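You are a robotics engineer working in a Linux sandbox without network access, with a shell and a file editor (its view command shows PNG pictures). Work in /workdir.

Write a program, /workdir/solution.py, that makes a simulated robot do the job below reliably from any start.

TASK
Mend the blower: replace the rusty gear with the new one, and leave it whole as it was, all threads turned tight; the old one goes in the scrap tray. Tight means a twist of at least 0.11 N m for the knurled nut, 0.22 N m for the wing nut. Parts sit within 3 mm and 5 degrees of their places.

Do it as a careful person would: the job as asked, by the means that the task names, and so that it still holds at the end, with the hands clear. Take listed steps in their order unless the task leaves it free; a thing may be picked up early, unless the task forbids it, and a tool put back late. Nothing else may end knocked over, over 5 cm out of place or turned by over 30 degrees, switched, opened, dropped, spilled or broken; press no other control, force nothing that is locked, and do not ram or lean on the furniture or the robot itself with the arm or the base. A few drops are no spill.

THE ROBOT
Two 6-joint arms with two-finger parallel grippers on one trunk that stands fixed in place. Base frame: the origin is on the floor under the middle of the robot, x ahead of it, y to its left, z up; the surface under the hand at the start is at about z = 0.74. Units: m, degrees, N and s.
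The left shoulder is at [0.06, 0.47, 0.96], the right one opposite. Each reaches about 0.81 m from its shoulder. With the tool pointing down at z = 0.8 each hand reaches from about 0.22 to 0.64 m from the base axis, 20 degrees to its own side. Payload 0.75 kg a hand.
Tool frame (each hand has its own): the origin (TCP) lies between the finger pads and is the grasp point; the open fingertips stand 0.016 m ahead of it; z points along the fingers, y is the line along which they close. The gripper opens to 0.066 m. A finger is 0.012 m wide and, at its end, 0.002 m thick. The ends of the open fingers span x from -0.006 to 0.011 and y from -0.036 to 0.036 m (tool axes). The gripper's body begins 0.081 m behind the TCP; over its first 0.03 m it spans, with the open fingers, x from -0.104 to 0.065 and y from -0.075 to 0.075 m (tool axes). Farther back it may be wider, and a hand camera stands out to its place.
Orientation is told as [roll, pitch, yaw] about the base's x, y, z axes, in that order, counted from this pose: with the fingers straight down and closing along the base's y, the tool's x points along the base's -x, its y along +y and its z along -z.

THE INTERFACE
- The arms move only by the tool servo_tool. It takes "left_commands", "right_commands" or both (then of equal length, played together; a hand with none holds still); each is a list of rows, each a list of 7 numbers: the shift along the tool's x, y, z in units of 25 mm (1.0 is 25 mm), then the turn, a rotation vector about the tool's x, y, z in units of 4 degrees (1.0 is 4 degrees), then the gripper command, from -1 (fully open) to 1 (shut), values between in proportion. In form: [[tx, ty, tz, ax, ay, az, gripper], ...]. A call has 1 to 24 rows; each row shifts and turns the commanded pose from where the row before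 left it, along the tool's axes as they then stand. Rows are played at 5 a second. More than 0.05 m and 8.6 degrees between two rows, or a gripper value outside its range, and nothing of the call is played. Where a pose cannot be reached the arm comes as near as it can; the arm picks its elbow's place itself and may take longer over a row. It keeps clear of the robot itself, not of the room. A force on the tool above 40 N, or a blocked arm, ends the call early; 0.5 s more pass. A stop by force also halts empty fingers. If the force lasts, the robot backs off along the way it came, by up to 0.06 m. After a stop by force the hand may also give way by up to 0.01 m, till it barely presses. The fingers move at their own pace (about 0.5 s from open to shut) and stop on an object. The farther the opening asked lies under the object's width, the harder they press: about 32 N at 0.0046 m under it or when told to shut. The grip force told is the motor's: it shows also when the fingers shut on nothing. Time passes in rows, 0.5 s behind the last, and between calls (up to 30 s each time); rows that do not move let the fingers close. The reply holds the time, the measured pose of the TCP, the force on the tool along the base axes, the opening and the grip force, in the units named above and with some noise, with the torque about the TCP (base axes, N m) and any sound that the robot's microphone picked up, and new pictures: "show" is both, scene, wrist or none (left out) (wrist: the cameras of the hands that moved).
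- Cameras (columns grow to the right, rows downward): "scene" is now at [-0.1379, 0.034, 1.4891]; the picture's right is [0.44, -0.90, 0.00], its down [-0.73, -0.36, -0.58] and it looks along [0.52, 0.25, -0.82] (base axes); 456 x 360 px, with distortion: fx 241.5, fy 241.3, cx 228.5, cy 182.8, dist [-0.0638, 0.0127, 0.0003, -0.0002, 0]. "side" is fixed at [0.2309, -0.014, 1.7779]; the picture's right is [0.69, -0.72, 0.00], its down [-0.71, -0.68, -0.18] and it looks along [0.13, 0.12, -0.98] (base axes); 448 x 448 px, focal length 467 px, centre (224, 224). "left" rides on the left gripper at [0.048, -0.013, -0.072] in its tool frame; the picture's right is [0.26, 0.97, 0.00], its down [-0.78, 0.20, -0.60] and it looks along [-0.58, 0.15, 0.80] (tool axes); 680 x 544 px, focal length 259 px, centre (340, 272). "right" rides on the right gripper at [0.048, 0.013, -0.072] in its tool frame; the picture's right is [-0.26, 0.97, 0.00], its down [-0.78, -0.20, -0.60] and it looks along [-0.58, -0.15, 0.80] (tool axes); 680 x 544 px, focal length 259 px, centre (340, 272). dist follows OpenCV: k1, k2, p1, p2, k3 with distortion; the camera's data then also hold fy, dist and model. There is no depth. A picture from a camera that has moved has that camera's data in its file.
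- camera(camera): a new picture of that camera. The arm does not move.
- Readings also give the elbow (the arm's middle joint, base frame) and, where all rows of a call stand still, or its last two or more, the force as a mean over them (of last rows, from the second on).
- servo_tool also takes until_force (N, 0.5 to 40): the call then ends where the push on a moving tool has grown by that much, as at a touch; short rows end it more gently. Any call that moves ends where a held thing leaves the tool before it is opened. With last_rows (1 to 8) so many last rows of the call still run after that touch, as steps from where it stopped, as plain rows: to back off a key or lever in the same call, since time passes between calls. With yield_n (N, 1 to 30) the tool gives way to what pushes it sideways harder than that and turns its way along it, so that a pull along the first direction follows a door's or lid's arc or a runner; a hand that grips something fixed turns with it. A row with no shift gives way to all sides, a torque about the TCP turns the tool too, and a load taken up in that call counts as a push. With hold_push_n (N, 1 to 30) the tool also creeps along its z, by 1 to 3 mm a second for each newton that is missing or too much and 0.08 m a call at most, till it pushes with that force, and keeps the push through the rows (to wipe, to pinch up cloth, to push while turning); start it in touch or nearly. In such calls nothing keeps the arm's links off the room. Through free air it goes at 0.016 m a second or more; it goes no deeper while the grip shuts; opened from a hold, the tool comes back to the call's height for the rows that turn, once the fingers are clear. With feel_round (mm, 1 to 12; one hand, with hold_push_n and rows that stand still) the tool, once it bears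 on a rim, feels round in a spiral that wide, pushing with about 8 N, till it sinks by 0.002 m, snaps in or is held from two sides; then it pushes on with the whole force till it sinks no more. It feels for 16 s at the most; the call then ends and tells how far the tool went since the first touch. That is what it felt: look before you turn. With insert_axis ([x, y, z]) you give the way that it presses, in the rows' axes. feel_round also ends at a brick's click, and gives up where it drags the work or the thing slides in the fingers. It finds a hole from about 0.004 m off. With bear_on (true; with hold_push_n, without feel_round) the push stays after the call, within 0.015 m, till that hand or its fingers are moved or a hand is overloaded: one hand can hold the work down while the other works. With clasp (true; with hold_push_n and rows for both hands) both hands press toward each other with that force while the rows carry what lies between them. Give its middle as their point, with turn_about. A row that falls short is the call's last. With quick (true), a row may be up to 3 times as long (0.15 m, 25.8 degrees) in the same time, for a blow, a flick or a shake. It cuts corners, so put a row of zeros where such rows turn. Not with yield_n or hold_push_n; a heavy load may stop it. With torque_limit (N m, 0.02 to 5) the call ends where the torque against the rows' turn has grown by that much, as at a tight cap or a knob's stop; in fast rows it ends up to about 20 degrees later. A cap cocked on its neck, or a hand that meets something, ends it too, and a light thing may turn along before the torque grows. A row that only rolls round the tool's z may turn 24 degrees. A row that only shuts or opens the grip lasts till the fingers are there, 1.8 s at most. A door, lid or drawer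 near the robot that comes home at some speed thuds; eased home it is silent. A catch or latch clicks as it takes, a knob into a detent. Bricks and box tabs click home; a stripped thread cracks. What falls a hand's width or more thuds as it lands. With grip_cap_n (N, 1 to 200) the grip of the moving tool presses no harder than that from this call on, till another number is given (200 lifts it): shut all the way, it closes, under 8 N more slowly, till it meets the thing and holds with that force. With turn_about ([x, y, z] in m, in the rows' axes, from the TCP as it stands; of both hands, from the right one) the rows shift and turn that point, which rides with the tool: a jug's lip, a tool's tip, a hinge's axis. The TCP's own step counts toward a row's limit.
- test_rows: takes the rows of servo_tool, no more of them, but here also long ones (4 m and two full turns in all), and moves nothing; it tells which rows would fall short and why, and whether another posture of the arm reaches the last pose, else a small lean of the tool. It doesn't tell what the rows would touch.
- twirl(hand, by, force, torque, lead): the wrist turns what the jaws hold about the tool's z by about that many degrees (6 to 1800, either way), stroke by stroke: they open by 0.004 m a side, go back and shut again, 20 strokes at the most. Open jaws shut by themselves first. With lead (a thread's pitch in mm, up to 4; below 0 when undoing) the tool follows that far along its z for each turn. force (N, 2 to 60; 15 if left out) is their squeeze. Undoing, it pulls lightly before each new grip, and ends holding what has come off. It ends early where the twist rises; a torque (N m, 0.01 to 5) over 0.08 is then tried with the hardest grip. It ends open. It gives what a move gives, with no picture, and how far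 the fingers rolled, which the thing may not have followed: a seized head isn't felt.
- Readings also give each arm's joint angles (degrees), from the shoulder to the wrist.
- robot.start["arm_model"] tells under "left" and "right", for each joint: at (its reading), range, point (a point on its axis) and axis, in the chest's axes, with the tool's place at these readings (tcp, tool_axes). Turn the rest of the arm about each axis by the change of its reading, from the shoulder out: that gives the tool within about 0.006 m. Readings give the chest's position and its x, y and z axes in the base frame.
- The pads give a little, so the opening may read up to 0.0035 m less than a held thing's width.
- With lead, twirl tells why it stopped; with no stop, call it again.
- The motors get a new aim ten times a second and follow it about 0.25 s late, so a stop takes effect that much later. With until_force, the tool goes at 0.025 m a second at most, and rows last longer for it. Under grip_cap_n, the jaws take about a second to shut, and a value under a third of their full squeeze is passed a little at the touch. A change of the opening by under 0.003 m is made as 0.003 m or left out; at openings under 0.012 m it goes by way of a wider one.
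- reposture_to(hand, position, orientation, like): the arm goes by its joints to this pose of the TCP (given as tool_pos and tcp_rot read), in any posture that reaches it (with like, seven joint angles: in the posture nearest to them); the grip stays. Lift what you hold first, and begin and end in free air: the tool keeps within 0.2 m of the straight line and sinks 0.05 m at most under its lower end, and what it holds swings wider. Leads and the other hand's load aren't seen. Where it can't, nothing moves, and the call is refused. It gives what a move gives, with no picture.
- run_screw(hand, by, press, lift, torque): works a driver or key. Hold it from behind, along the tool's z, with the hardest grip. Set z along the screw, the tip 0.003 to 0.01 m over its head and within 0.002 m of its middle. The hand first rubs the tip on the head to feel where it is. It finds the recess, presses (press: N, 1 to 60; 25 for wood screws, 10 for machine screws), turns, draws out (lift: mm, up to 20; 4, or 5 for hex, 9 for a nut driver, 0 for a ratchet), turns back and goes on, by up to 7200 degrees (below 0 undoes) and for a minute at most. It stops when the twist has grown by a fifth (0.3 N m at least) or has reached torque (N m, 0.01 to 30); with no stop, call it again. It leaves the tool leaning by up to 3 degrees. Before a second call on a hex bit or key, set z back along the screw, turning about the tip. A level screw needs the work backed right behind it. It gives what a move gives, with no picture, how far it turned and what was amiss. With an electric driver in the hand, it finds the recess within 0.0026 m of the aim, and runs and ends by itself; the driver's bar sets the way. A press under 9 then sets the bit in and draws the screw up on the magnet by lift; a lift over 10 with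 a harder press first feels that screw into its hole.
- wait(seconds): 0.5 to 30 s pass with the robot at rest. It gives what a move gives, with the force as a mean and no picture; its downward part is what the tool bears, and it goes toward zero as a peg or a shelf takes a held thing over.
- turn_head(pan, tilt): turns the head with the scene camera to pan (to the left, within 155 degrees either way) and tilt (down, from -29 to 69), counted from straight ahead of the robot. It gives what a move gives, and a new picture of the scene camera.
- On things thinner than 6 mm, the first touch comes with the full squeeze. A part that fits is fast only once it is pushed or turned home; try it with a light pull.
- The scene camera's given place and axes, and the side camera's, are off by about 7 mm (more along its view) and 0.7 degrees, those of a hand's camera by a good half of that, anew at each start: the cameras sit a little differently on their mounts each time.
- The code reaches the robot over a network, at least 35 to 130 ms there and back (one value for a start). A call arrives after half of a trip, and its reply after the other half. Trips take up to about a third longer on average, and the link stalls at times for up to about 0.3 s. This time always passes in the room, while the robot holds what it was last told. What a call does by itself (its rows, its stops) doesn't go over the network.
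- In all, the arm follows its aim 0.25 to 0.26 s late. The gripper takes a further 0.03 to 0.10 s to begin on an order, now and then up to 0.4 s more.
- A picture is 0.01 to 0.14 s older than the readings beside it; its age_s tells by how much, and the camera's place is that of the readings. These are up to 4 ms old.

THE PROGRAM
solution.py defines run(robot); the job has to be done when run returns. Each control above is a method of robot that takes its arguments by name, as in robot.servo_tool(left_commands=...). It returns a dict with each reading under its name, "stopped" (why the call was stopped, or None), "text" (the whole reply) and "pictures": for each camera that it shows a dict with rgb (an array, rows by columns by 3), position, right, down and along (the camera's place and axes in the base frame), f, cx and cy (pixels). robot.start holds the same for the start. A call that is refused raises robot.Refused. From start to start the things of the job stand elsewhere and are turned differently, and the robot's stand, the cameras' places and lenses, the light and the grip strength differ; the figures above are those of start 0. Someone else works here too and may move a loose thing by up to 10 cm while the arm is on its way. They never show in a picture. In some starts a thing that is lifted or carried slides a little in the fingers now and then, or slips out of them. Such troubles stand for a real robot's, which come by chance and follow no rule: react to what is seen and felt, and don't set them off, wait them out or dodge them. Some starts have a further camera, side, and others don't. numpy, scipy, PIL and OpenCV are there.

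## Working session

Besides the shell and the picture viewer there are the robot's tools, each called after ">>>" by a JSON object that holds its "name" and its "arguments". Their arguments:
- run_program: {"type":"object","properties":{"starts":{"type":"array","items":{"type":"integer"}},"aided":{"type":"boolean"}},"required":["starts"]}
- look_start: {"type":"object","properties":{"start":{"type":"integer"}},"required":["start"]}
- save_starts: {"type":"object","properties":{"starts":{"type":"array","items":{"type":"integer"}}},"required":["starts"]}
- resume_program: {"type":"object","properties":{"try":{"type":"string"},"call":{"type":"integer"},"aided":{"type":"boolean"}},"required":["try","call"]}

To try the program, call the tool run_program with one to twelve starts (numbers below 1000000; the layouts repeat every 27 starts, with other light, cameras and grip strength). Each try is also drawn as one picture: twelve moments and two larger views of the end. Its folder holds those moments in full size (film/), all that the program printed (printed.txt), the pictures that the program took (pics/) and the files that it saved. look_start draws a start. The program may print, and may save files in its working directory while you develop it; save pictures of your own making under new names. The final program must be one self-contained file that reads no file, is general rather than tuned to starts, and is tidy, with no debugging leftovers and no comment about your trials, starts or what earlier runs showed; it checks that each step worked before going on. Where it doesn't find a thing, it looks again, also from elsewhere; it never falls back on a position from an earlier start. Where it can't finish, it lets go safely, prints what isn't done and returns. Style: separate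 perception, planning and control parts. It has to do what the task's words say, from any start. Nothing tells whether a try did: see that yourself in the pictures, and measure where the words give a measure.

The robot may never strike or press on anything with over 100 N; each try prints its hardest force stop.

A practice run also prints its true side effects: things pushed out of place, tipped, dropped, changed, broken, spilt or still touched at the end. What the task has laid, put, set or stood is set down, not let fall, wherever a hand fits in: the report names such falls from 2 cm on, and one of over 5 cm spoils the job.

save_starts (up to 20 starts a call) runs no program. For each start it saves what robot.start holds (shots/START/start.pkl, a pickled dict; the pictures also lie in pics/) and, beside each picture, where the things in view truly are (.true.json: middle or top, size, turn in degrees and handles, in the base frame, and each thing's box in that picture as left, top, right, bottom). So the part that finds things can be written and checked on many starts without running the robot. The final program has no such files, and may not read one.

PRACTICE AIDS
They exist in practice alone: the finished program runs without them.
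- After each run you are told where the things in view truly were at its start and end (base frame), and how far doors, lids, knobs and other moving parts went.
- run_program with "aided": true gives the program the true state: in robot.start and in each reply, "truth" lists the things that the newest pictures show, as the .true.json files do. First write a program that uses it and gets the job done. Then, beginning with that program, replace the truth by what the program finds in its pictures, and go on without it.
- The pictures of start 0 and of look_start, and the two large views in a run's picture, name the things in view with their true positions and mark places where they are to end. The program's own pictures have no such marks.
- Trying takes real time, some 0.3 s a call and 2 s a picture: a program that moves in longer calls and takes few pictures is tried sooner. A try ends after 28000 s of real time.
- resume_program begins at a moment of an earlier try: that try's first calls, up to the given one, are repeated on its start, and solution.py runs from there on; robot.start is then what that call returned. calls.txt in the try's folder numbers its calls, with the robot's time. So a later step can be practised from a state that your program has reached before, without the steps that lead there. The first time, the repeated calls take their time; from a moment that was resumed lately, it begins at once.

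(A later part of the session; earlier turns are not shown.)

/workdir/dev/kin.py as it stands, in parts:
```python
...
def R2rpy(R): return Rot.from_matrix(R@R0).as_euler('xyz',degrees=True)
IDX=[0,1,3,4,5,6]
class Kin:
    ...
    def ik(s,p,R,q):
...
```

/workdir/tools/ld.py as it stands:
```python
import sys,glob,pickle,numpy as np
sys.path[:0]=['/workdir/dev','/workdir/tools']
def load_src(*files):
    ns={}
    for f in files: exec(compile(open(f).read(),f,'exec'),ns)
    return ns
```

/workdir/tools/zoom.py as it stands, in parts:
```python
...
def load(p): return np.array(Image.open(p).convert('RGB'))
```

```bash
cd /workdir; head -46 runs/006_start4/printed.txt | cut -c1-170
```

```text
go         cmd-meas [-0.08  0.44 -0.29  0.   -0.43  0.02] err [-2.4  1.4  2.3] F [-9.4, 8.59, -1.84] [0.18, 0.13, 0.02] 2.0
still      cmd-meas [-0.11  0.43 -0.26  0.07 -0.38 -0.01] err [-2.2  1.2  2.4] F [-9.76, 9.12, -2.04] [0.22, 0.08, 0.04] 3.1
still      cmd-meas [-0.06  0.42 -0.23  0.   -0.33  0.04] err [-1.9  1.1  2.5] F [-8.9, 8.54, -1.61] [0.22, 0.07, 0.0] 4.3
all+1      cmd-meas [ 0.15  0.34  0.65  0.05 -0.01  0.3 ] err [ 2.9 -0.8  6.1] F [1.16, -1.06, 2.82] [-0.13, -0.22, -0.05] 6.1
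still      cmd-meas [ 0.15  0.26  0.7   0.05 -0.12  0.29] err [ 2.7 -0.7  5.7] F [1.08, -0.25, 2.76] [-0.07, -0.15, -0.03] 7.2
all-1      cmd-meas [-0.09 -2.07 -0.06 -0.29 -0.62 -0.06] err [ -2.4  -0.2 -19. ] F [1.06, -1.84, -4.63] [0.14, 0.19, 0.04] 9.0
still      cmd-meas [-0.06 -1.97 -0.12 -0.3  -0.53 -0.03] err [ -2.2  -0.1 -18.3] F [1.69, -2.11, -4.18] [0.14, 0.17, 0.05] 10.2
dither1.0  cmd-meas [ 0.08 -0.78 -0.17 -0.06  0.03 -0.01] err [ 0.   0.7 -7.7] F [3.22, -3.18, 0.13] [0.23, 0.12, -0.01] 15.9
dither1.0  cmd-meas [-0.06 -0.36 -0.09 -0.14 -0.12 -0.15] err [-1.2 -0.2 -3.6] F [1.23, -1.8, 0.99] [0.16, 0.18, -0.01] 21.5
dither1.5  cmd-meas [-0.11 -0.72  0.21  0.01 -0.2  -0.21] err [-0.5 -0.8 -5.2] F [-3.19, 2.78, -2.41] [-0.04, -0.08, 0.02] 27.4
dither1.5  cmd-meas [-0.06 -1.32  0.68 -0.13 -0.34 -0.15] err [ 0.4 -1.8 -8.1] F [3.52, -3.3, -1.17] [-0.16, -0.14, -0.02] 33.3
0.15 [ 0.08  1.35 -0.51  0.2   0.36  0.16]
0.3 [ 0.14  1.34 -0.54  0.27  0.62  0.12]
0.44999999999999996 [ 0.34  1.29 -0.03  0.55  0.58  0.28]
0.6 [0.64 1.3  0.06 0.56 0.76 0.58]
0.75 [0.66 1.27 0.25 0.63 0.96 0.49]
0.8999999999999999 [0.78 1.22 0.76 1.05 0.79 0.58]
1.05 [0.9  1.27 0.67 1.06 1.11 0.69]
1.2 [1.14 1.24 1.28 1.07 0.94 0.91]
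1.05 [1.15 1.25 1.21 1.07 1.14 0.82]
0.9 [0.97 1.22 0.88 1.06 1.23 0.65]
0.75 [0.92 1.31 0.74 0.84 1.21 0.61]
0.6 [0.74 1.29 0.08 0.76 1.39 0.46]
0.45 [ 0.68  1.35 -0.01  0.55  1.21  0.41]
0.3 [0.42 1.28 0.06 0.54 0.93 0.16]
0.15 [0.28 1.22 0.12 0.48 0.29 0.14]
0.0 [ 0.18  1.25  0.05  0.05  0.33 -0.03]
-0.15 [ 0.1   1.22 -0.39  0.05  0.37 -0.11]
-0.3 [-0.19  1.28 -0.65 -0.02  0.37 -0.29]
-0.45 [-0.33  1.16 -0.47 -0.22 -0.33 -0.32]
-0.6 [-0.44  1.22 -0.69 -0.5  -0.47 -0.41]
-0.75 [-0.62  1.15 -0.87 -0.49 -0.37 -0.49]
go         cmd-meas [-0.41  0.89 -0.4  -0.54  0.43  0.06] err [-0.5 -3.5  3.1] F [1.15, -0.44, 4.4] [0.11, 0.27, -0.02] 57.3
still      cmd-meas [-0.39  0.84 -0.39 -0.57  0.37  0.11] err [-0.7 -3.4  2.9] F [0.74, -1.05, 4.62] [0.09, 0.23, -0.01] 58.4
still      cmd-meas [-0.45  0.84 -0.46 -0.44  0.42 -0.05] err [-1.  -3.3  2.6] F [0.34, -0.47, 4.53] [0.1, 0.21, -0.02] 59.6
all+1      cmd-meas [ 0.1   0.56  0.06 -0.9   0.09  0.93] err [ 1.5 -2.3  3. ] F [-0.87, 0.86, 2.81] [-0.09, -0.25, -0.03] 61.4
still      cmd-meas [ 0.08  0.56  0.05 -0.93  0.    0.93] err [ 1.1 -2.4  3. ] F [-1.88, 1.19, 1.72] [-0.09, -0.23, -0.01] 62.6
all-1      cmd-meas [-0.11 -1.15 -0.33 -1.12 -0.12  0.64] err [-5.3 -2.3 -7.8] F [1.4, -1.1, -5.81] [0.08, 0.23, 0.02] 64.3
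still      cmd-meas [-0.09 -1.16 -0.25 -1.13 -0.19  0.66] err [-5.  -2.3 -7.5] F [3.14, -1.4, -4.77] [0.05, 0.25, 0.04] 65.5
dither1.0  cmd-meas [ 0.02 -0.19  0.12 -1.03 -0.07  0.63] err [-0.3 -2.5 -0.5] F [-0.16, 0.2, -0.62] [-0.11, -0.15, 0.05] 71.2
dither1.0  cmd-meas [-0.01 -0.27  0.16 -0.96 -0.23  0.54] err [-0.8 -2.4 -0.8] F [1.59, -0.28, -0.15] [0.03, 0.13, -0.04] 76.8
dither1.5  cmd-meas [ 0.    0.    0.01 -1.1   0.07  0.65] err [-0.3 -2.8  0.1] F [2.99, -0.89, 0.7] [-0.01, 0.23, 0.02] 82.5
dither1.5  cmd-meas [ 0.07 -0.12 -0.11 -0.93 -0.03  0.6 ] err [-1.5 -1.7 -1. ] F [-1.02, 0.46, -0.7] [-0.01, 0.07, 0.06] 88.2
0.15 [-0.02  0.13  0.04  0.99  0.28 -0.6 ]
0.3 [ 0.23  0.13  0.06  0.86  0.27 -0.26]
0.44999999999999996 [ 0.21  0.14  0.09  1.48  0.44 -0.79]
```

```bash
cd /workdir; cat > /tmp/a.py <<'E'
import sys; sys.path[:0]=['tools']
from ld import *
from kin import *
np.set_printoptions(suppress=True,linewidth=200)
for d,rng in (('runs/006_start4',list(range(0,7))+list(range(34,50))+[60,68,69,70,71]),):
    T=pickle.load(open(d+'/trace.pkl','rb')); L=pickle.load(open(d+'/log.pkl','rb')); K=Kin(L[0],'left')
    for i in rng:
        r=T[i]; q=np.array(r['left_joint angles'])[IDX]; qc=K.ik(r['cmd'][1],r['cmd'][2],q)
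        print(i,r['time_s'],q,(qc-q).round(1),R2rpy(r['cmd'][2]).round(1),r['left_tcp_rot'],((r['left_tool_pos']-r['cmd'][1])*1000).round(1))
d='runs/005_start4'
T=pickle.load(open(d+'/trace.pkl','rb')); L=pickle.load(open(d+'/log.pkl','rb')); K=Kin(L[0],'left')
for i,r in enumerate(T):
    if r['cmd'][0]=='left' and i%2:
        q=np.array(r['left_joint angles'])[IDX]; qc=K.ik(r['cmd'][1],r['cmd'][2],q);print(i,q,(qc-q).round(1))
E
python3 /tmp/a.py
```

```text
0 2.0 [44.3 29.8 63.8  0.  86.7 44.1] [-0.1  0.5 -0.4  0.  -0.4  0. ] [0. 0. 0.] [0.2, 0.2, -0.1] [-2.4  1.4  2.3]
1 3.1 [44.3 29.8 63.7  0.  86.7 44.1] [-0.1  0.5 -0.3  0.  -0.4  0. ] [0. 0. 0.] [0.2, 0.1, -0.1] [-2.2  1.2  2.4]
2 4.3 [44.3 29.9 63.7  0.  86.7 44.1] [-0.1  0.4 -0.3  0.  -0.4  0. ] [0. 0. 0.] [0.1, 0.1, -0.1] [-1.9  1.1  2.5]
3 6.1 [45.5 31.5 64.1  1.5 87.9 45.3] [ 0.2  0.3  0.8  0.  -0.1  0.3] [2.2 4.2 0.2] [1.5, 3.5, 0.0] [ 2.9 -0.8  6.1]
4 7.2 [45.6 31.5 64.2  1.5 87.9 45.3] [ 0.1  0.3  0.7  0.  -0.1  0.3] [2.2 4.2 0.2] [1.6, 3.6, 0.0] [ 2.7 -0.7  5.7]
5 9.0 [42.8 30.9 61.9 -1.2 85.5 42.7] [-0.1 -2.1 -0.  -0.3 -0.7 -0.1] [-2.  -4.3 -0. ] [-0.3, -2.1, -0.1] [ -2.4  -0.2 -19. ]
6 10.2 [42.8 30.8 61.8 -1.2 85.5 42.7] [-0.1 -2.   0.1 -0.3 -0.7 -0.1] [-2.  -4.3 -0. ] [-0.4, -2.2, -0.1] [ -2.2  -0.1 -18.3]
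34 52.8 [43.8 31.5 62.8 -0.5 85.8 43.7] [-0.2 -1.8 -0.  -0.1 -0.1 -0.2] [-0.8 -1.7 -0. ] [0.4, -0.3, 0.0] [ -1.   -1.4 -15.6]
35 53.7 [43.6 31.5 62.5 -0.5 86.  43.6] [-0.2 -2.   0.1 -0.2 -0.4 -0.2] [-1.  -2.1 -0. ] [0.3, -0.4, 0.1] [ -1.7  -1.1 -16.2]
36 55.3 [28.3  2.7 99.2  0.3 79.  28.3] [-0.3 -1.   0.4 -0.3 -0.2 -0.4] [0. 0. 0.] [0.2, 0.9, 0.0] [ 0.2 -3.6 -5.1]
37 57.3 [ 14.    3.1 129.7   0.5  46.4  13.5] [-0.5  0.8 -0.4 -0.5  0.4 -0. ] [0. 0. 0.] [-0.6, -0.8, -0.1] [-0.5 -3.5  3.1]
38 58.4 [ 14.    3.1 129.7   0.5  46.4  13.5] [-0.5  0.8 -0.4 -0.5  0.4 -0. ] [0. 0. 0.] [-0.6, -0.7, -0.1] [-0.7 -3.4  2.9]
39 59.6 [ 14.    3.1 129.8   0.5  46.4  13.5] [-0.5  0.8 -0.5 -0.5  0.4 -0. ] [0. 0. 0.] [-0.5, -0.7, -0.1] [-1.  -3.3  2.6]
40 61.4 [ 15.    4.9 130.8   2.4  48.2  14.1] [ 0.   0.5  0.  -0.9  0.1  0.9] [0.2 4.6 1. ] [-0.7, 4.1, 0.8] [ 1.5 -2.3  3. ]
41 62.6 [ 15.    4.9 130.8   2.4  48.3  14.1] [ 0.   0.5  0.  -0.9  0.   0.9] [0.2 4.6 1. ] [-0.7, 4.2, 0.8] [ 1.1 -2.4  3. ]
42 64.3 [ 12.2   3.5 128.1  -0.4  45.5  11.4] [-0.2 -1.1 -0.3 -1.1 -0.2  0.6] [ 0.2 -4.6 -1. ] [-0.3, -2.9, -1.0] [-5.3 -2.3 -7.8]
43 65.5 [ 12.2   3.5 128.1  -0.4  45.5  11.4] [-0.2 -1.1 -0.3 -1.1 -0.2  0.6] [ 0.2 -4.6 -1. ] [-0.3, -2.9, -1.0] [-5.  -2.3 -7.5]
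44 66.9 [ 15.    4.9 130.6   2.2  48.   14.4] [ 0.   0.5  0.2 -0.7  0.3  0.6] [0.2 4.6 1. ] [-0.6, 3.8, 0.9] [ 3.3 -2.4  3.4]
45 71.2 [ 13.6   4.1 129.3   1.   46.8  12.9] [-0.1 -0.2  0.  -1.   0.   0.6] [ 0. -0.  0.] [-0.7, 0.3, 0.1] [-0.3 -2.5 -0.5]
46 72.4 [ 12.3   3.4 128.5  -0.5  45.3  11.6] [-0.3 -1.  -0.7 -1.   0.   0.4] [ 0.2 -4.6 -1. ] [-0.2, -2.9, -1.0] [-7.1 -2.1 -8.3]
47 76.8 [ 13.5   4.2 129.2   1.   47.   12.9] [ 0.  -0.3  0.1 -1.  -0.2  0.6] [ 0. -0.  0.] [-0.6, 0.5, 0.1] [-0.8 -2.4 -0.8]
48 77.9 [ 15.1   4.8 130.4   2.3  48.1  14.7] [-0.1  0.6  0.4 -0.8  0.2  0.3] [0.2 4.6 1. ] [-0.7, 3.6, 1.1] [ 4.1 -3.5  4.2]
49 82.5 [ 13.5   3.9 129.3   1.2  46.8  12.8] [ 0.   0.   0.  -1.2  0.   0.7] [ 0. -0.  0.] [-0.8, 0.1, 0.1] [-0.3 -2.8  0.1]
60 97.0 [ 14.7   4.4 130.4   2.   47.9  14. ] [-0.1  0.6 -0.  -0.9 -0.   0.5] [0.1 3.2 0.7] [-0.8, 2.9, 0.8] [ 0.3 -2.9  3. ]
68 104.7 [ 13.4   4.5 129.5   1.2  46.8  12.3] [-0.  -0.7 -0.3 -1.3 -0.1  1. ] [ 0.  -0.5 -0.1] [-0.6, 1.0, -0.2] [-5.1 -2.2 -5.3]
69 105.7 [ 13.4   4.5 129.3   0.4  46.8  12.7] [-0.2 -0.9 -0.3 -0.7 -0.3  0.5] [ 0.  -0.9 -0.2] [-0.2, 0.6, -0.4] [-5.3 -1.4 -5.7]
70 106.7 [ 13.4   4.5 129.    0.4  46.8  12.7] [-0.3 -1.  -0.1 -0.8 -0.4  0.3] [ 0.  -1.4 -0.3] [-0.2, 0.3, -0.4] [-5.3 -2.1 -6.1]
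71 107.6 [ 13.2   4.4 128.9   0.3  46.4  12.6] [-0.3 -1.1 -0.2 -0.9 -0.2  0.3] [ 0.  -1.9 -0.4] [-0.3, -0.3, -0.3] [-4.5 -2.1 -6.3]
1 [46.7 28.2 60.9  0.1 90.9 50.2] [-0.1  0.2 -0.1 -0.1 -0.1  0.4]
3 [46.7 28.3 60.8 -0.1 90.8 50.5] [-0.1  0.1 -0.   0.1  0.   0.1]
5 [46.6 28.3 60.7  0.2 90.8 50.4] [ 0.   0.1  0.1 -0.2  0.   0.2]
7 [46.6 29.  66.4  0.1 84.3 50.5] [ 0.  -0.1  1.2 -0.1 -0.8  0.1]
9 [ 46.6  29.   67.6   0.   83.4 -29.3] [ 0.  -0.1  0.  -0.   0.1 -0.1]
11 [  46.7   29.    67.6    0.1   83.7 -109.3] [-0.1 -0.1  0.1 -0.1 -0.3 -0.1]
13 [ 46.7  29.   67.6  -0.1  83.6 -29.5] [-0.1 -0.1  0.   0.1 -0.1  0.1]
15 [46.7 29.  67.6  0.1 83.5 50.2] [-0.1 -0.1  0.  -0.1 -0.   0.4]
17 [ 46.7  29.   67.7   0.1  83.4 130.3] [-0.1 -0.1 -0.1 -0.1  0.   0.3]
19 [46.7 29.1 67.5  0.2 83.9 51. ] [-0.1 -0.2  0.1 -0.2 -0.4 -0.4]
21 [50.7 41.1 47.9  0.  90.9 54.6] [-0.   0.3  0.   0.  -0.1  0. ]
23 [51.2 24.2 77.7  0.  79.7 55.2] [ 0.2 -1.6  0.2  0.  -0.1  0.1]
25 [ 52.    7.5 101.3  -0.1  72.5  56. ] [-0.4 -0.9 -0.1  0.1 -0.2 -0.5]
27 [58.4 23.6 71.2 -0.1 87.  62.3] [ 0.2 -2.1  0.6  0.1 -0.3  0.2]
29 [63.4 29.3 81.7 -0.2 68.4 67.5] [ 0.   0.5  0.2  0.3 -0.1 -0.1]
31 [63.3 36.6 85.3 -0.3 57.5 67.4] [ 0.1  0.5  0.8  0.4 -0.6 -0.1]
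33 [63.8 27.3 73.2 -0.4 81.4 68. ] [-0.4 -1.8 -0.   0.4 -0.1 -0.6]
35 [ 36.   14.   97.8   0.1  67.5 -49.7] [-0.1  0.5  0.4 -0.1 -0.2 -0.4]
37 [ 37.3  24.6 103.    0.   51.7 -48.6] [-0.3  0.5  0.4 -0.  -0.2 -0.4]
39 [  21.    21.9  121.2   68.1   39.2 -121.6] [-0.3  0.3  0.4 -0.1 -0.2 -0. ]
41 [ 15.8 -19.9 112.7   0.6  87.4  15. ] [ 0.4 -0.7  0.2 -0.6  0.3  1.2]
```

```bash
cd /workdir; ls; ls src dev tools out runs; cat src/00_head.py src/10_shape.py src/20_percept.py
```

```text
dev
out
pics
runs
shots
solution.py
src
start0
tools
dev:
base.py
e1.py
e2.py
e3.py
e4.py
geo.py
kin.py

out:
F4.pkl
F4b.pkl
G.pkl
V4.pkl
a.png
m_left.png
m_scene.png
m_side.png
summ.txt

runs:
003_start5
004_start4
005_start2
005_start4
006_start4

src:
00_head.py
10_shape.py
20_percept.py

tools:
draw.py
ex.py
geofit.py
ld.py
mont.py
ortho.py
sfm.py
summ.py
zoom.py
"""Mend the forge blower: strip it down, swap the rusty gear for the new one and build it up again.

Lengths are in millimetres and angles in degrees; a pose is a 4 x 4 matrix.
The parts of this file: geometry, shapes, perception, planning, control, and the job itself.
"""
import math
from collections import namedtuple

import cv2
import numpy as np
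from scipy.spatial import ConvexHull
from scipy.spatial.transform import Rotation


# ======================================================================================
# Geometry
# ======================================================================================

UP = np.array([0.0, 0.0, 1.0])
TOOL_DOWN = np.diag([-1.0, 1.0, -1.0])


def pose(position=(0, 0, 0), rotation=None):
    out = np.eye(4)
    out[:3, 3] = position
    if rotation is not None:
        out[:3, :3] = rotation
    return out


def turn(vector):
    return Rotation.from_rotvec(np.asarray(vector, float), degrees=True).as_matrix()


def turn_vector(rotation):
    return Rotation.from_matrix(rotation[:3, :3]).as_rotvec(degrees=True)


def upright(x, y, z, yaw=0.0):
    return pose((x, y, z), turn((0, 0, yaw)))


def inverse(frame):
    return pose(-frame[:3, :3].T @ frame[:3, 3], frame[:3, :3].T)


def apply(frame, points):
    return np.asarray(points, float) @ frame[:3, :3].T + frame[:3, 3]


def nudged(frame, step):
    """The frame shifted by step[:3] and turned about its own origin by step[3:], in its parent's axes."""
    return pose(frame[:3, 3] + step[:3], turn(step[3:]) @ frame[:3, :3])


def difference(frame, reference):
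    """The step that nudges the reference into the frame."""
    return np.r_[frame[:3, 3] - reference[:3, 3], turn_vector(frame[:3, :3] @ reference[:3, :3].T)]


def yaw_of(frame):
    return math.degrees(math.atan2(frame[1, 0] - frame[0, 1], frame[0, 0] + frame[1, 1]))


def tilt_of(frame):
    return math.degrees(math.acos(np.clip(frame[2, 2], -1, 1)))


def wrap(angle, period=360.0):
    return (angle + period / 2) % period - period / 2


def unit(vectors):
    vectors = np.asarray(vectors, float)
    return vectors / np.maximum(np.linalg.norm(vectors, axis=-1, keepdims=True), 1e-12)


def norm(vector):
    return float(np.linalg.norm(vector))


def ring(radius, count, centre=(0, 0), start=0.0):
    angles = np.radians(start + np.arange(count) * 360.0 / count)
    return np.c_[np.cos(angles), np.sin(angles)] * radius + centre


def rectangle(x0, x1, y0, y1):
    return np.array([[x0, y0], [x1, y0], [x1, y1], [x0, y1]], float)


def at_height(outline, z):
    return np.c_[outline, np.full(len(outline), float(z))]


# ======================================================================================
# Shapes
# ======================================================================================

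# Each material's hue as log(red / green), log(blue / green), and how far it may stray.
MATERIALS = {
    'table': (0.20, -0.38, 0.25), 'green': (-0.42, -0.17, 0.15), 'label': (0.19, -0.72, 0.25),
    'bolt': (0.05, -0.08, 0.20), 'steel': (0.0, 0.0, 0.20), 'iron': (0.0, 0.03, 0.20),
    'brass': (0.24, -1.15, 0.45), 'rust': (0.42, -0.28, 0.25), 'handle': (0.50, -0.65, 0.30),
    'red': (1.20, 0.0, 0.50), 'hole': (0.0, 0.0, 9.0), 'finger': (0.0, 0.0, 9.0),
}
MATERIAL = {name: index for index, name in enumerate(MATERIALS)}
HUES = np.array(list(MATERIALS.values()))


class Shape:
    """A rigid body: convex solids, which hide things, and the edges that show in a picture."""

    def __init__(self):
        self.solids, self.cones = [], []
        self.points, self.steps = np.zeros((0, 3)), np.zeros((0, 3))

    def solid(self, corners, material):
        corners = np.asarray(corners, float)
        planes = np.unique(ConvexHull(corners).equations.round(6), axis=0)
        centre = corners.mean(axis=0)
        radius = np.linalg.norm(corners - centre, axis=1).max()
        self.solids.append((planes, MATERIAL[material], centre, radius))

    def line(self, start, end, spacing=1.2):
        start, end = np.asarray(start, float), np.asarray(end, float)
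        count = max(1, int(norm(end - start) / spacing + 0.37))
        step = (end - start) / count
        self.points = np.vstack([self.points, start + np.outer(np.arange(count) + 0.5, step)])
        self.steps = np.vstack([self.steps, np.tile(step, (count, 1))])

    def loop(self, corners, spacing=1.2):
        for start, end in zip(corners, np.roll(corners, -1, axis=0)):
            self.line(start, end, spacing)

    def circle(self, radius, z, centre=(0, 0)):
        count = 180 if radius > 40 else 72 if radius > 7 else 24
        self.points = np.vstack([self.points, at_height(ring(radius, count, centre), z)])
        self.steps = np.vstack([self.steps, at_height(ring(radius * 2 * math.pi / count, count, start=90), 0)])

    def prism(self, outline, z0, z1, material, edges=True, spacing=1.2):
        low, high = at_height(outline, z0), at_height(outline, z1)
        self.solid(np.vstack([low, high]), material)
        if edges:
            self.loop(high, spacing)
        if edges and z1 - z0 > 1:
            self.loop(low, spacing)
            for start, end in zip(low, high):
                self.line(start, end, spacing)

    def lathe(self, profile, material, centre=(0, 0), edges=True):
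        """A body of revolution about a vertical axis; the profile lists (radius, z) from the bottom up."""
        for (r0, z0), (r1, z1) in zip(profile, profile[1:]):
            if z1 > z0:
                sides = 48 if r0 > 40 else 24 if r0 > 7 else 12
                self.solid(np.vstack([at_height(ring(r0, sides, centre), z0),
                                      at_height(ring(r1, sides, centre), z1)]), material)
                if edges:
                    self.cones.append((*centre, r0, z0, r1, z1))
        for radius, z in profile if edges else ():
            self.circle(radius, z, centre)

    def hole(self, radius, z, centre=(0, 0)):
        self.prism(ring(radius, 16, centre), z - 0.1, z + 0.05, 'hole', edges=False)
        self.circle(radius, z, centre)

    def edges(self, eye):
        """Points on the edges and the steps along them, with the outlines of the cones as seen from the eye."""
        points, steps = [self.points], [self.steps]
        for x, y, r0, z0, r1, z1 in self.cones:
            radius = r0 + (r1 - r0) * (eye[2] - z0) / (z1 - z0)
            spread = math.acos(np.clip(radius / max(math.hypot(eye[0] - x, eye[1] - y), 1e-6), -1, 1))
            count = max(1, int((z1 - z0) / 1.2 + 0.37))
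            for side in (-spread, spread):
                angle = math.atan2(eye[1] - y, eye[0] - x) + side
                out = np.array([math.cos(angle), math.sin(angle)])
                step = np.r_[out * (r1 - r0), z1 - z0] / count
                points.append(np.r_[out * r0 + (x, y), z0] + np.outer(np.arange(count) + 0.5, step))
                steps.append(np.tile(step * (0.05 < spread < math.pi - 0.05), (count, 1)))
        return np.vstack(points), np.vstack(steps)


def cast(bodies, eye, directions):
    """Follows rays into (shape, pose) bodies; gives the distance, material and normal of each first hit."""
    distance = np.full(len(directions), np.inf)
    material = np.full(len(directions), MATERIAL['table'])
    normal = np.tile(UP, (len(directions), 1))
    for shape, frame in bodies:
        origin, rays = apply(inverse(frame), eye), directions @ frame[:3, :3]
        for planes, kind, centre, radius in shape.solids:
            offset = centre - origin
            near = np.flatnonzero(offset @ offset - (rays @ offset) ** 2 < radius ** 2)
            if not len(near):
                continue
            slope = rays[near] @ planes[:, :3].T
            crossing = -(planes[:, :3] @ origin + planes[:, 3]) / np.where(np.abs(slope) < 1e-9, 1e-9, slope)
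            entries = np.where(slope <= -1e-9, crossing, -np.inf)
            enter, leave = entries.max(axis=1), np.where(slope > -1e-9, crossing, np.inf).min(axis=1)
            hit = (enter < leave) & (enter > 0) & (enter < distance[near])
            distance[near[hit]], material[near[hit]] = enter[hit], kind
            normal[near[hit]] = planes[entries[hit].argmax(axis=1), :3] @ frame[:3, :3].T
    return distance, material, normal


# ======================================================================================
# Perception
# ======================================================================================

def hue_of(colours):
    logs = np.log(np.asarray(colours, np.float32) + 6.0)
    return np.stack([logs[..., 0] - logs[..., 1], logs[..., 2] - logs[..., 1]], axis=-1)


class Picture:
    """A picture with its lens; points are given in the camera's frame (right, down, along)."""

    def __init__(self, data, tint=(0.0, 0.0)):
        self.rgb = np.asarray(data['rgb'])[..., :3].astype(np.float32)
        self.focal = np.array([data['f'], data.get('fy', data['f'])], float)
        self.centre = np.array([data['cx'], data['cy']], float) - 0.5
        self.radial = np.asarray(data.get('dist', np.zeros(5)), float)[:2]
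        axes = Rotation.from_matrix(np.array([data['right'], data['down'], data['along']], float).T)
        self.told = pose(np.asarray(data['position'], float) * 1000, axes.as_matrix())
        self.tint = np.asarray(tint, np.float32)

    def project(self, points):
        flat = points[..., :2] / np.maximum(points[..., 2:], 1e-3)
        if self.radial.any():
            square = np.minimum((flat ** 2).sum(axis=-1, keepdims=True), 2.5)
            flat = flat * (1 + self.radial[0] * square + self.radial[1] * square ** 2)
        return flat * self.focal + self.centre

    def rays(self, pixels):
        seen = flat = (np.asarray(pixels, float) - self.centre) / self.focal
        for _ in range(6 if self.radial.any() else 0):
            square = (flat ** 2).sum(axis=-1, keepdims=True)
            flat = seen / (1 + self.radial[0] * square + self.radial[1] * square ** 2)
        return unit(np.concatenate([flat, np.ones_like(flat[..., :1])], axis=-1))

    def inside(self, pixels, margin=0):
        height, width = self.rgb.shape[:2]
        return ((pixels >= margin) & (pixels <= np.array([width, height]) - 1 - margin)).all(axis=-1)

    def sample(self, pixels, image=None):
        """Values of the image at a two-dimensional array of pixels."""
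        pixels = pixels.astype(np.float32)
        return cv2.remap(self.rgb if image is None else image, pixels[..., 0], pixels[..., 1],
                         cv2.INTER_LINEAR, borderMode=cv2.BORDER_REPLICATE)

    def likeness(self, colours, material):
        """From 0 to 1: how well colours suit a material."""
        expected = HUES[material]
        stray = ((hue_of(colours) - self.tint - expected[..., :2]) ** 2).sum(axis=-1)
        return np.exp(-0.5 * stray / expected[..., 2] ** 2)


Edges = namedtuple('Edges', 'index points pixels normals weights sides')
Fit = namedtuple('Fit', 'pose information support length')


def visible_edges(picture, shape, frame, others):
    """The edges of a shape that should show clearly, with the materials to both sides of each."""
    eye = np.zeros(3)
    points, steps = shape.edges(inverse(frame)[:3, 3])
    ahead = apply(frame, points)
    pixels = picture.project(ahead)
    along = picture.project(apply(frame, points + steps / 2)) - picture.project(apply(frame, points - steps / 2))
    length = np.linalg.norm(along, axis=1)
    index = np.flatnonzero((ahead[:, 2] > 10) & picture.inside(pixels, 4) & (length > 0.15))
    bodies = [(shape, frame)] + list(others)
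    distance = cast(bodies, eye, unit(ahead[index]))[0]
    index = index[distance > np.linalg.norm(ahead[index], axis=1) - 0.6]
    normals = unit(along[index])[:, ::-1] * (1, -1)
    across = pixels[index, None] + normals[:, None] * np.array([-3.0, -1.0, 1.0, 3.0])[:, None]
    _, material, facing = cast(bodies, eye, picture.rays(across.reshape(-1, 2)))
    material, facing = material.reshape(-1, 4), facing.reshape(-1, 4, 3)
    change = np.where(material[:, 1:] != material[:, :-1], 1.0,
                      0.4 * ((facing[:, 1:] * facing[:, :-1]).sum(axis=2) < 0.8))
    weights = change[:, 1] * (1 - 0.7 * change[:, 0]) * (1 - 0.7 * change[:, 2]) * np.minimum(length[index], 4)
    if any(kind != MATERIAL['finger'] for _, kind, _, _ in shape.solids):
        weights[(material == MATERIAL['finger']).any(axis=1)] = 0
    keep = weights > 0
    index = index[keep]
    return Edges(index, points[index], pixels[index], normals[keep], weights[keep], material[keep, 1:3])


def find_edges(picture, edges, pixels, span):
    """Searches across each edge for the colour step that suits it; gives its offset and a confidence."""
    reach = int(2 * span) + 6
    offsets = np.arange(-reach, reach + 1) * 0.5
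    line = pixels[:, None] + edges.normals[:, None] * offsets[:, None]
    aside = (edges.normals[:, ::-1] * (0.8, -0.8))[:, None]
    profile = (picture.sample(line - aside) + picture.sample(line) + picture.sample(line + aside)) / 3
    slope = cv2.filter2D(profile, -1, np.array([[-0.5, -1, -0.9, 0, 0.9, 1, 0.5]], np.float32) / 4.4)
    strength = np.linalg.norm(slope, axis=2)
    middle, before, after = strength[:, 5:-5], strength[:, 4:-6], strength[:, 6:-4]
    low, high = profile[:, 1:-9], profile[:, 9:-1]
    suits = (picture.likeness(low, edges.sides[:, :1]) + 0.1) * (picture.likeness(high, edges.sides[:, 1:]) + 0.1)
    contrast = middle / (4 + 0.06 * (low + high).mean(axis=2))
    score = ((middle >= before) & (middle > after)) * suits * contrast ** 2 / (0.3 + contrast ** 2)
    best = (score * np.sqrt(contrast) * np.exp(-0.7 * (offsets[5:-5] / span) ** 2)).argmax(axis=1)
    pick = np.arange(len(best)), best
    bend = np.minimum(before[pick] + after[pick] - 2 * middle[pick], -1e-6)
    fine = np.clip(0.5 * (before[pick] - after[pick]) / bend, -0.5, 0.5)
    return offsets[5:-5][best] + 0.5 * fine, np.minimum(score[pick], 1.0)


def edge_slopes(picture, edges, frame):
    """How far each edge moves across itself in the picture for each component of a nudge."""
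    ahead = apply(frame, edges.points)
    flat = edges.normals * picture.focal
    shift = np.c_[flat, -(flat * ahead[:, :2]).sum(axis=1) / ahead[:, 2]] / ahead[:, 2:]
    return np.c_[shift, np.radians(np.cross(ahead - frame[:3, 3], shift))]


def fit_shape(picture, shape, frame, prior, others=(), riders=(), spans=(6, 4, 2.5, 2), centre=None):
    """Moves a shape (its pose in the camera's frame) until its edges lie on those of the picture.

    prior is the 6 x 6 information on a nudge away from centre. others hide it, as do riders, which move with it.
    """
    centre = frame if centre is None else centre
    information, support, length, edges, seen_at = np.zeros((6, 6)), 0.0, 0.0, None, None
    for span in spans:
        if edges is None or np.abs(picture.project(apply(frame, edges.points)) - edges.pixels).max() > 1.5:
            edges = visible_edges(picture, shape, frame, list(others) + [(s, frame @ f) for s, f in riders])
        if len(edges.index) < 8:
            return Fit(frame, np.zeros((6, 6)), 0.0, 0.0)
        seen_at = picture.project(apply(frame, edges.points))
        offsets, confidence = find_edges(picture, edges, seen_at, span)
        for scale in np.array([0.6, 0.4, 0.3, 0.22, 0.22]) * span:
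            miss = offsets - ((picture.project(apply(frame, edges.points)) - seen_at) * edges.normals).sum(axis=1)
            weights = edges.weights * confidence / (1 + (miss / scale) ** 2) ** 2 / (8 * scale) ** 2
            slopes = edge_slopes(picture, edges, frame)
            information = slopes.T @ (slopes * weights[:, None])
            pull = slopes.T @ (weights * miss) - prior @ difference(frame, centre)
            frame = nudged(frame, np.linalg.solve(information + prior, pull))
        length = float((edges.weights * (confidence > 0.15) * (np.abs(miss) < 0.9)).sum())
        support = length / edges.weights.sum()
    return Fit(frame, information, support, length)


def spread(shift, angle, axes=np.eye(3)):
    """The information of independent errors along and about the given axes."""
    sigma = np.r_[np.broadcast_to(shift, 3), np.broadcast_to(angle, 3)]
    both = np.kron(np.eye(2), axes[:3, :3])
    return both @ np.diag(sigma ** -2.0) @ both.T
```

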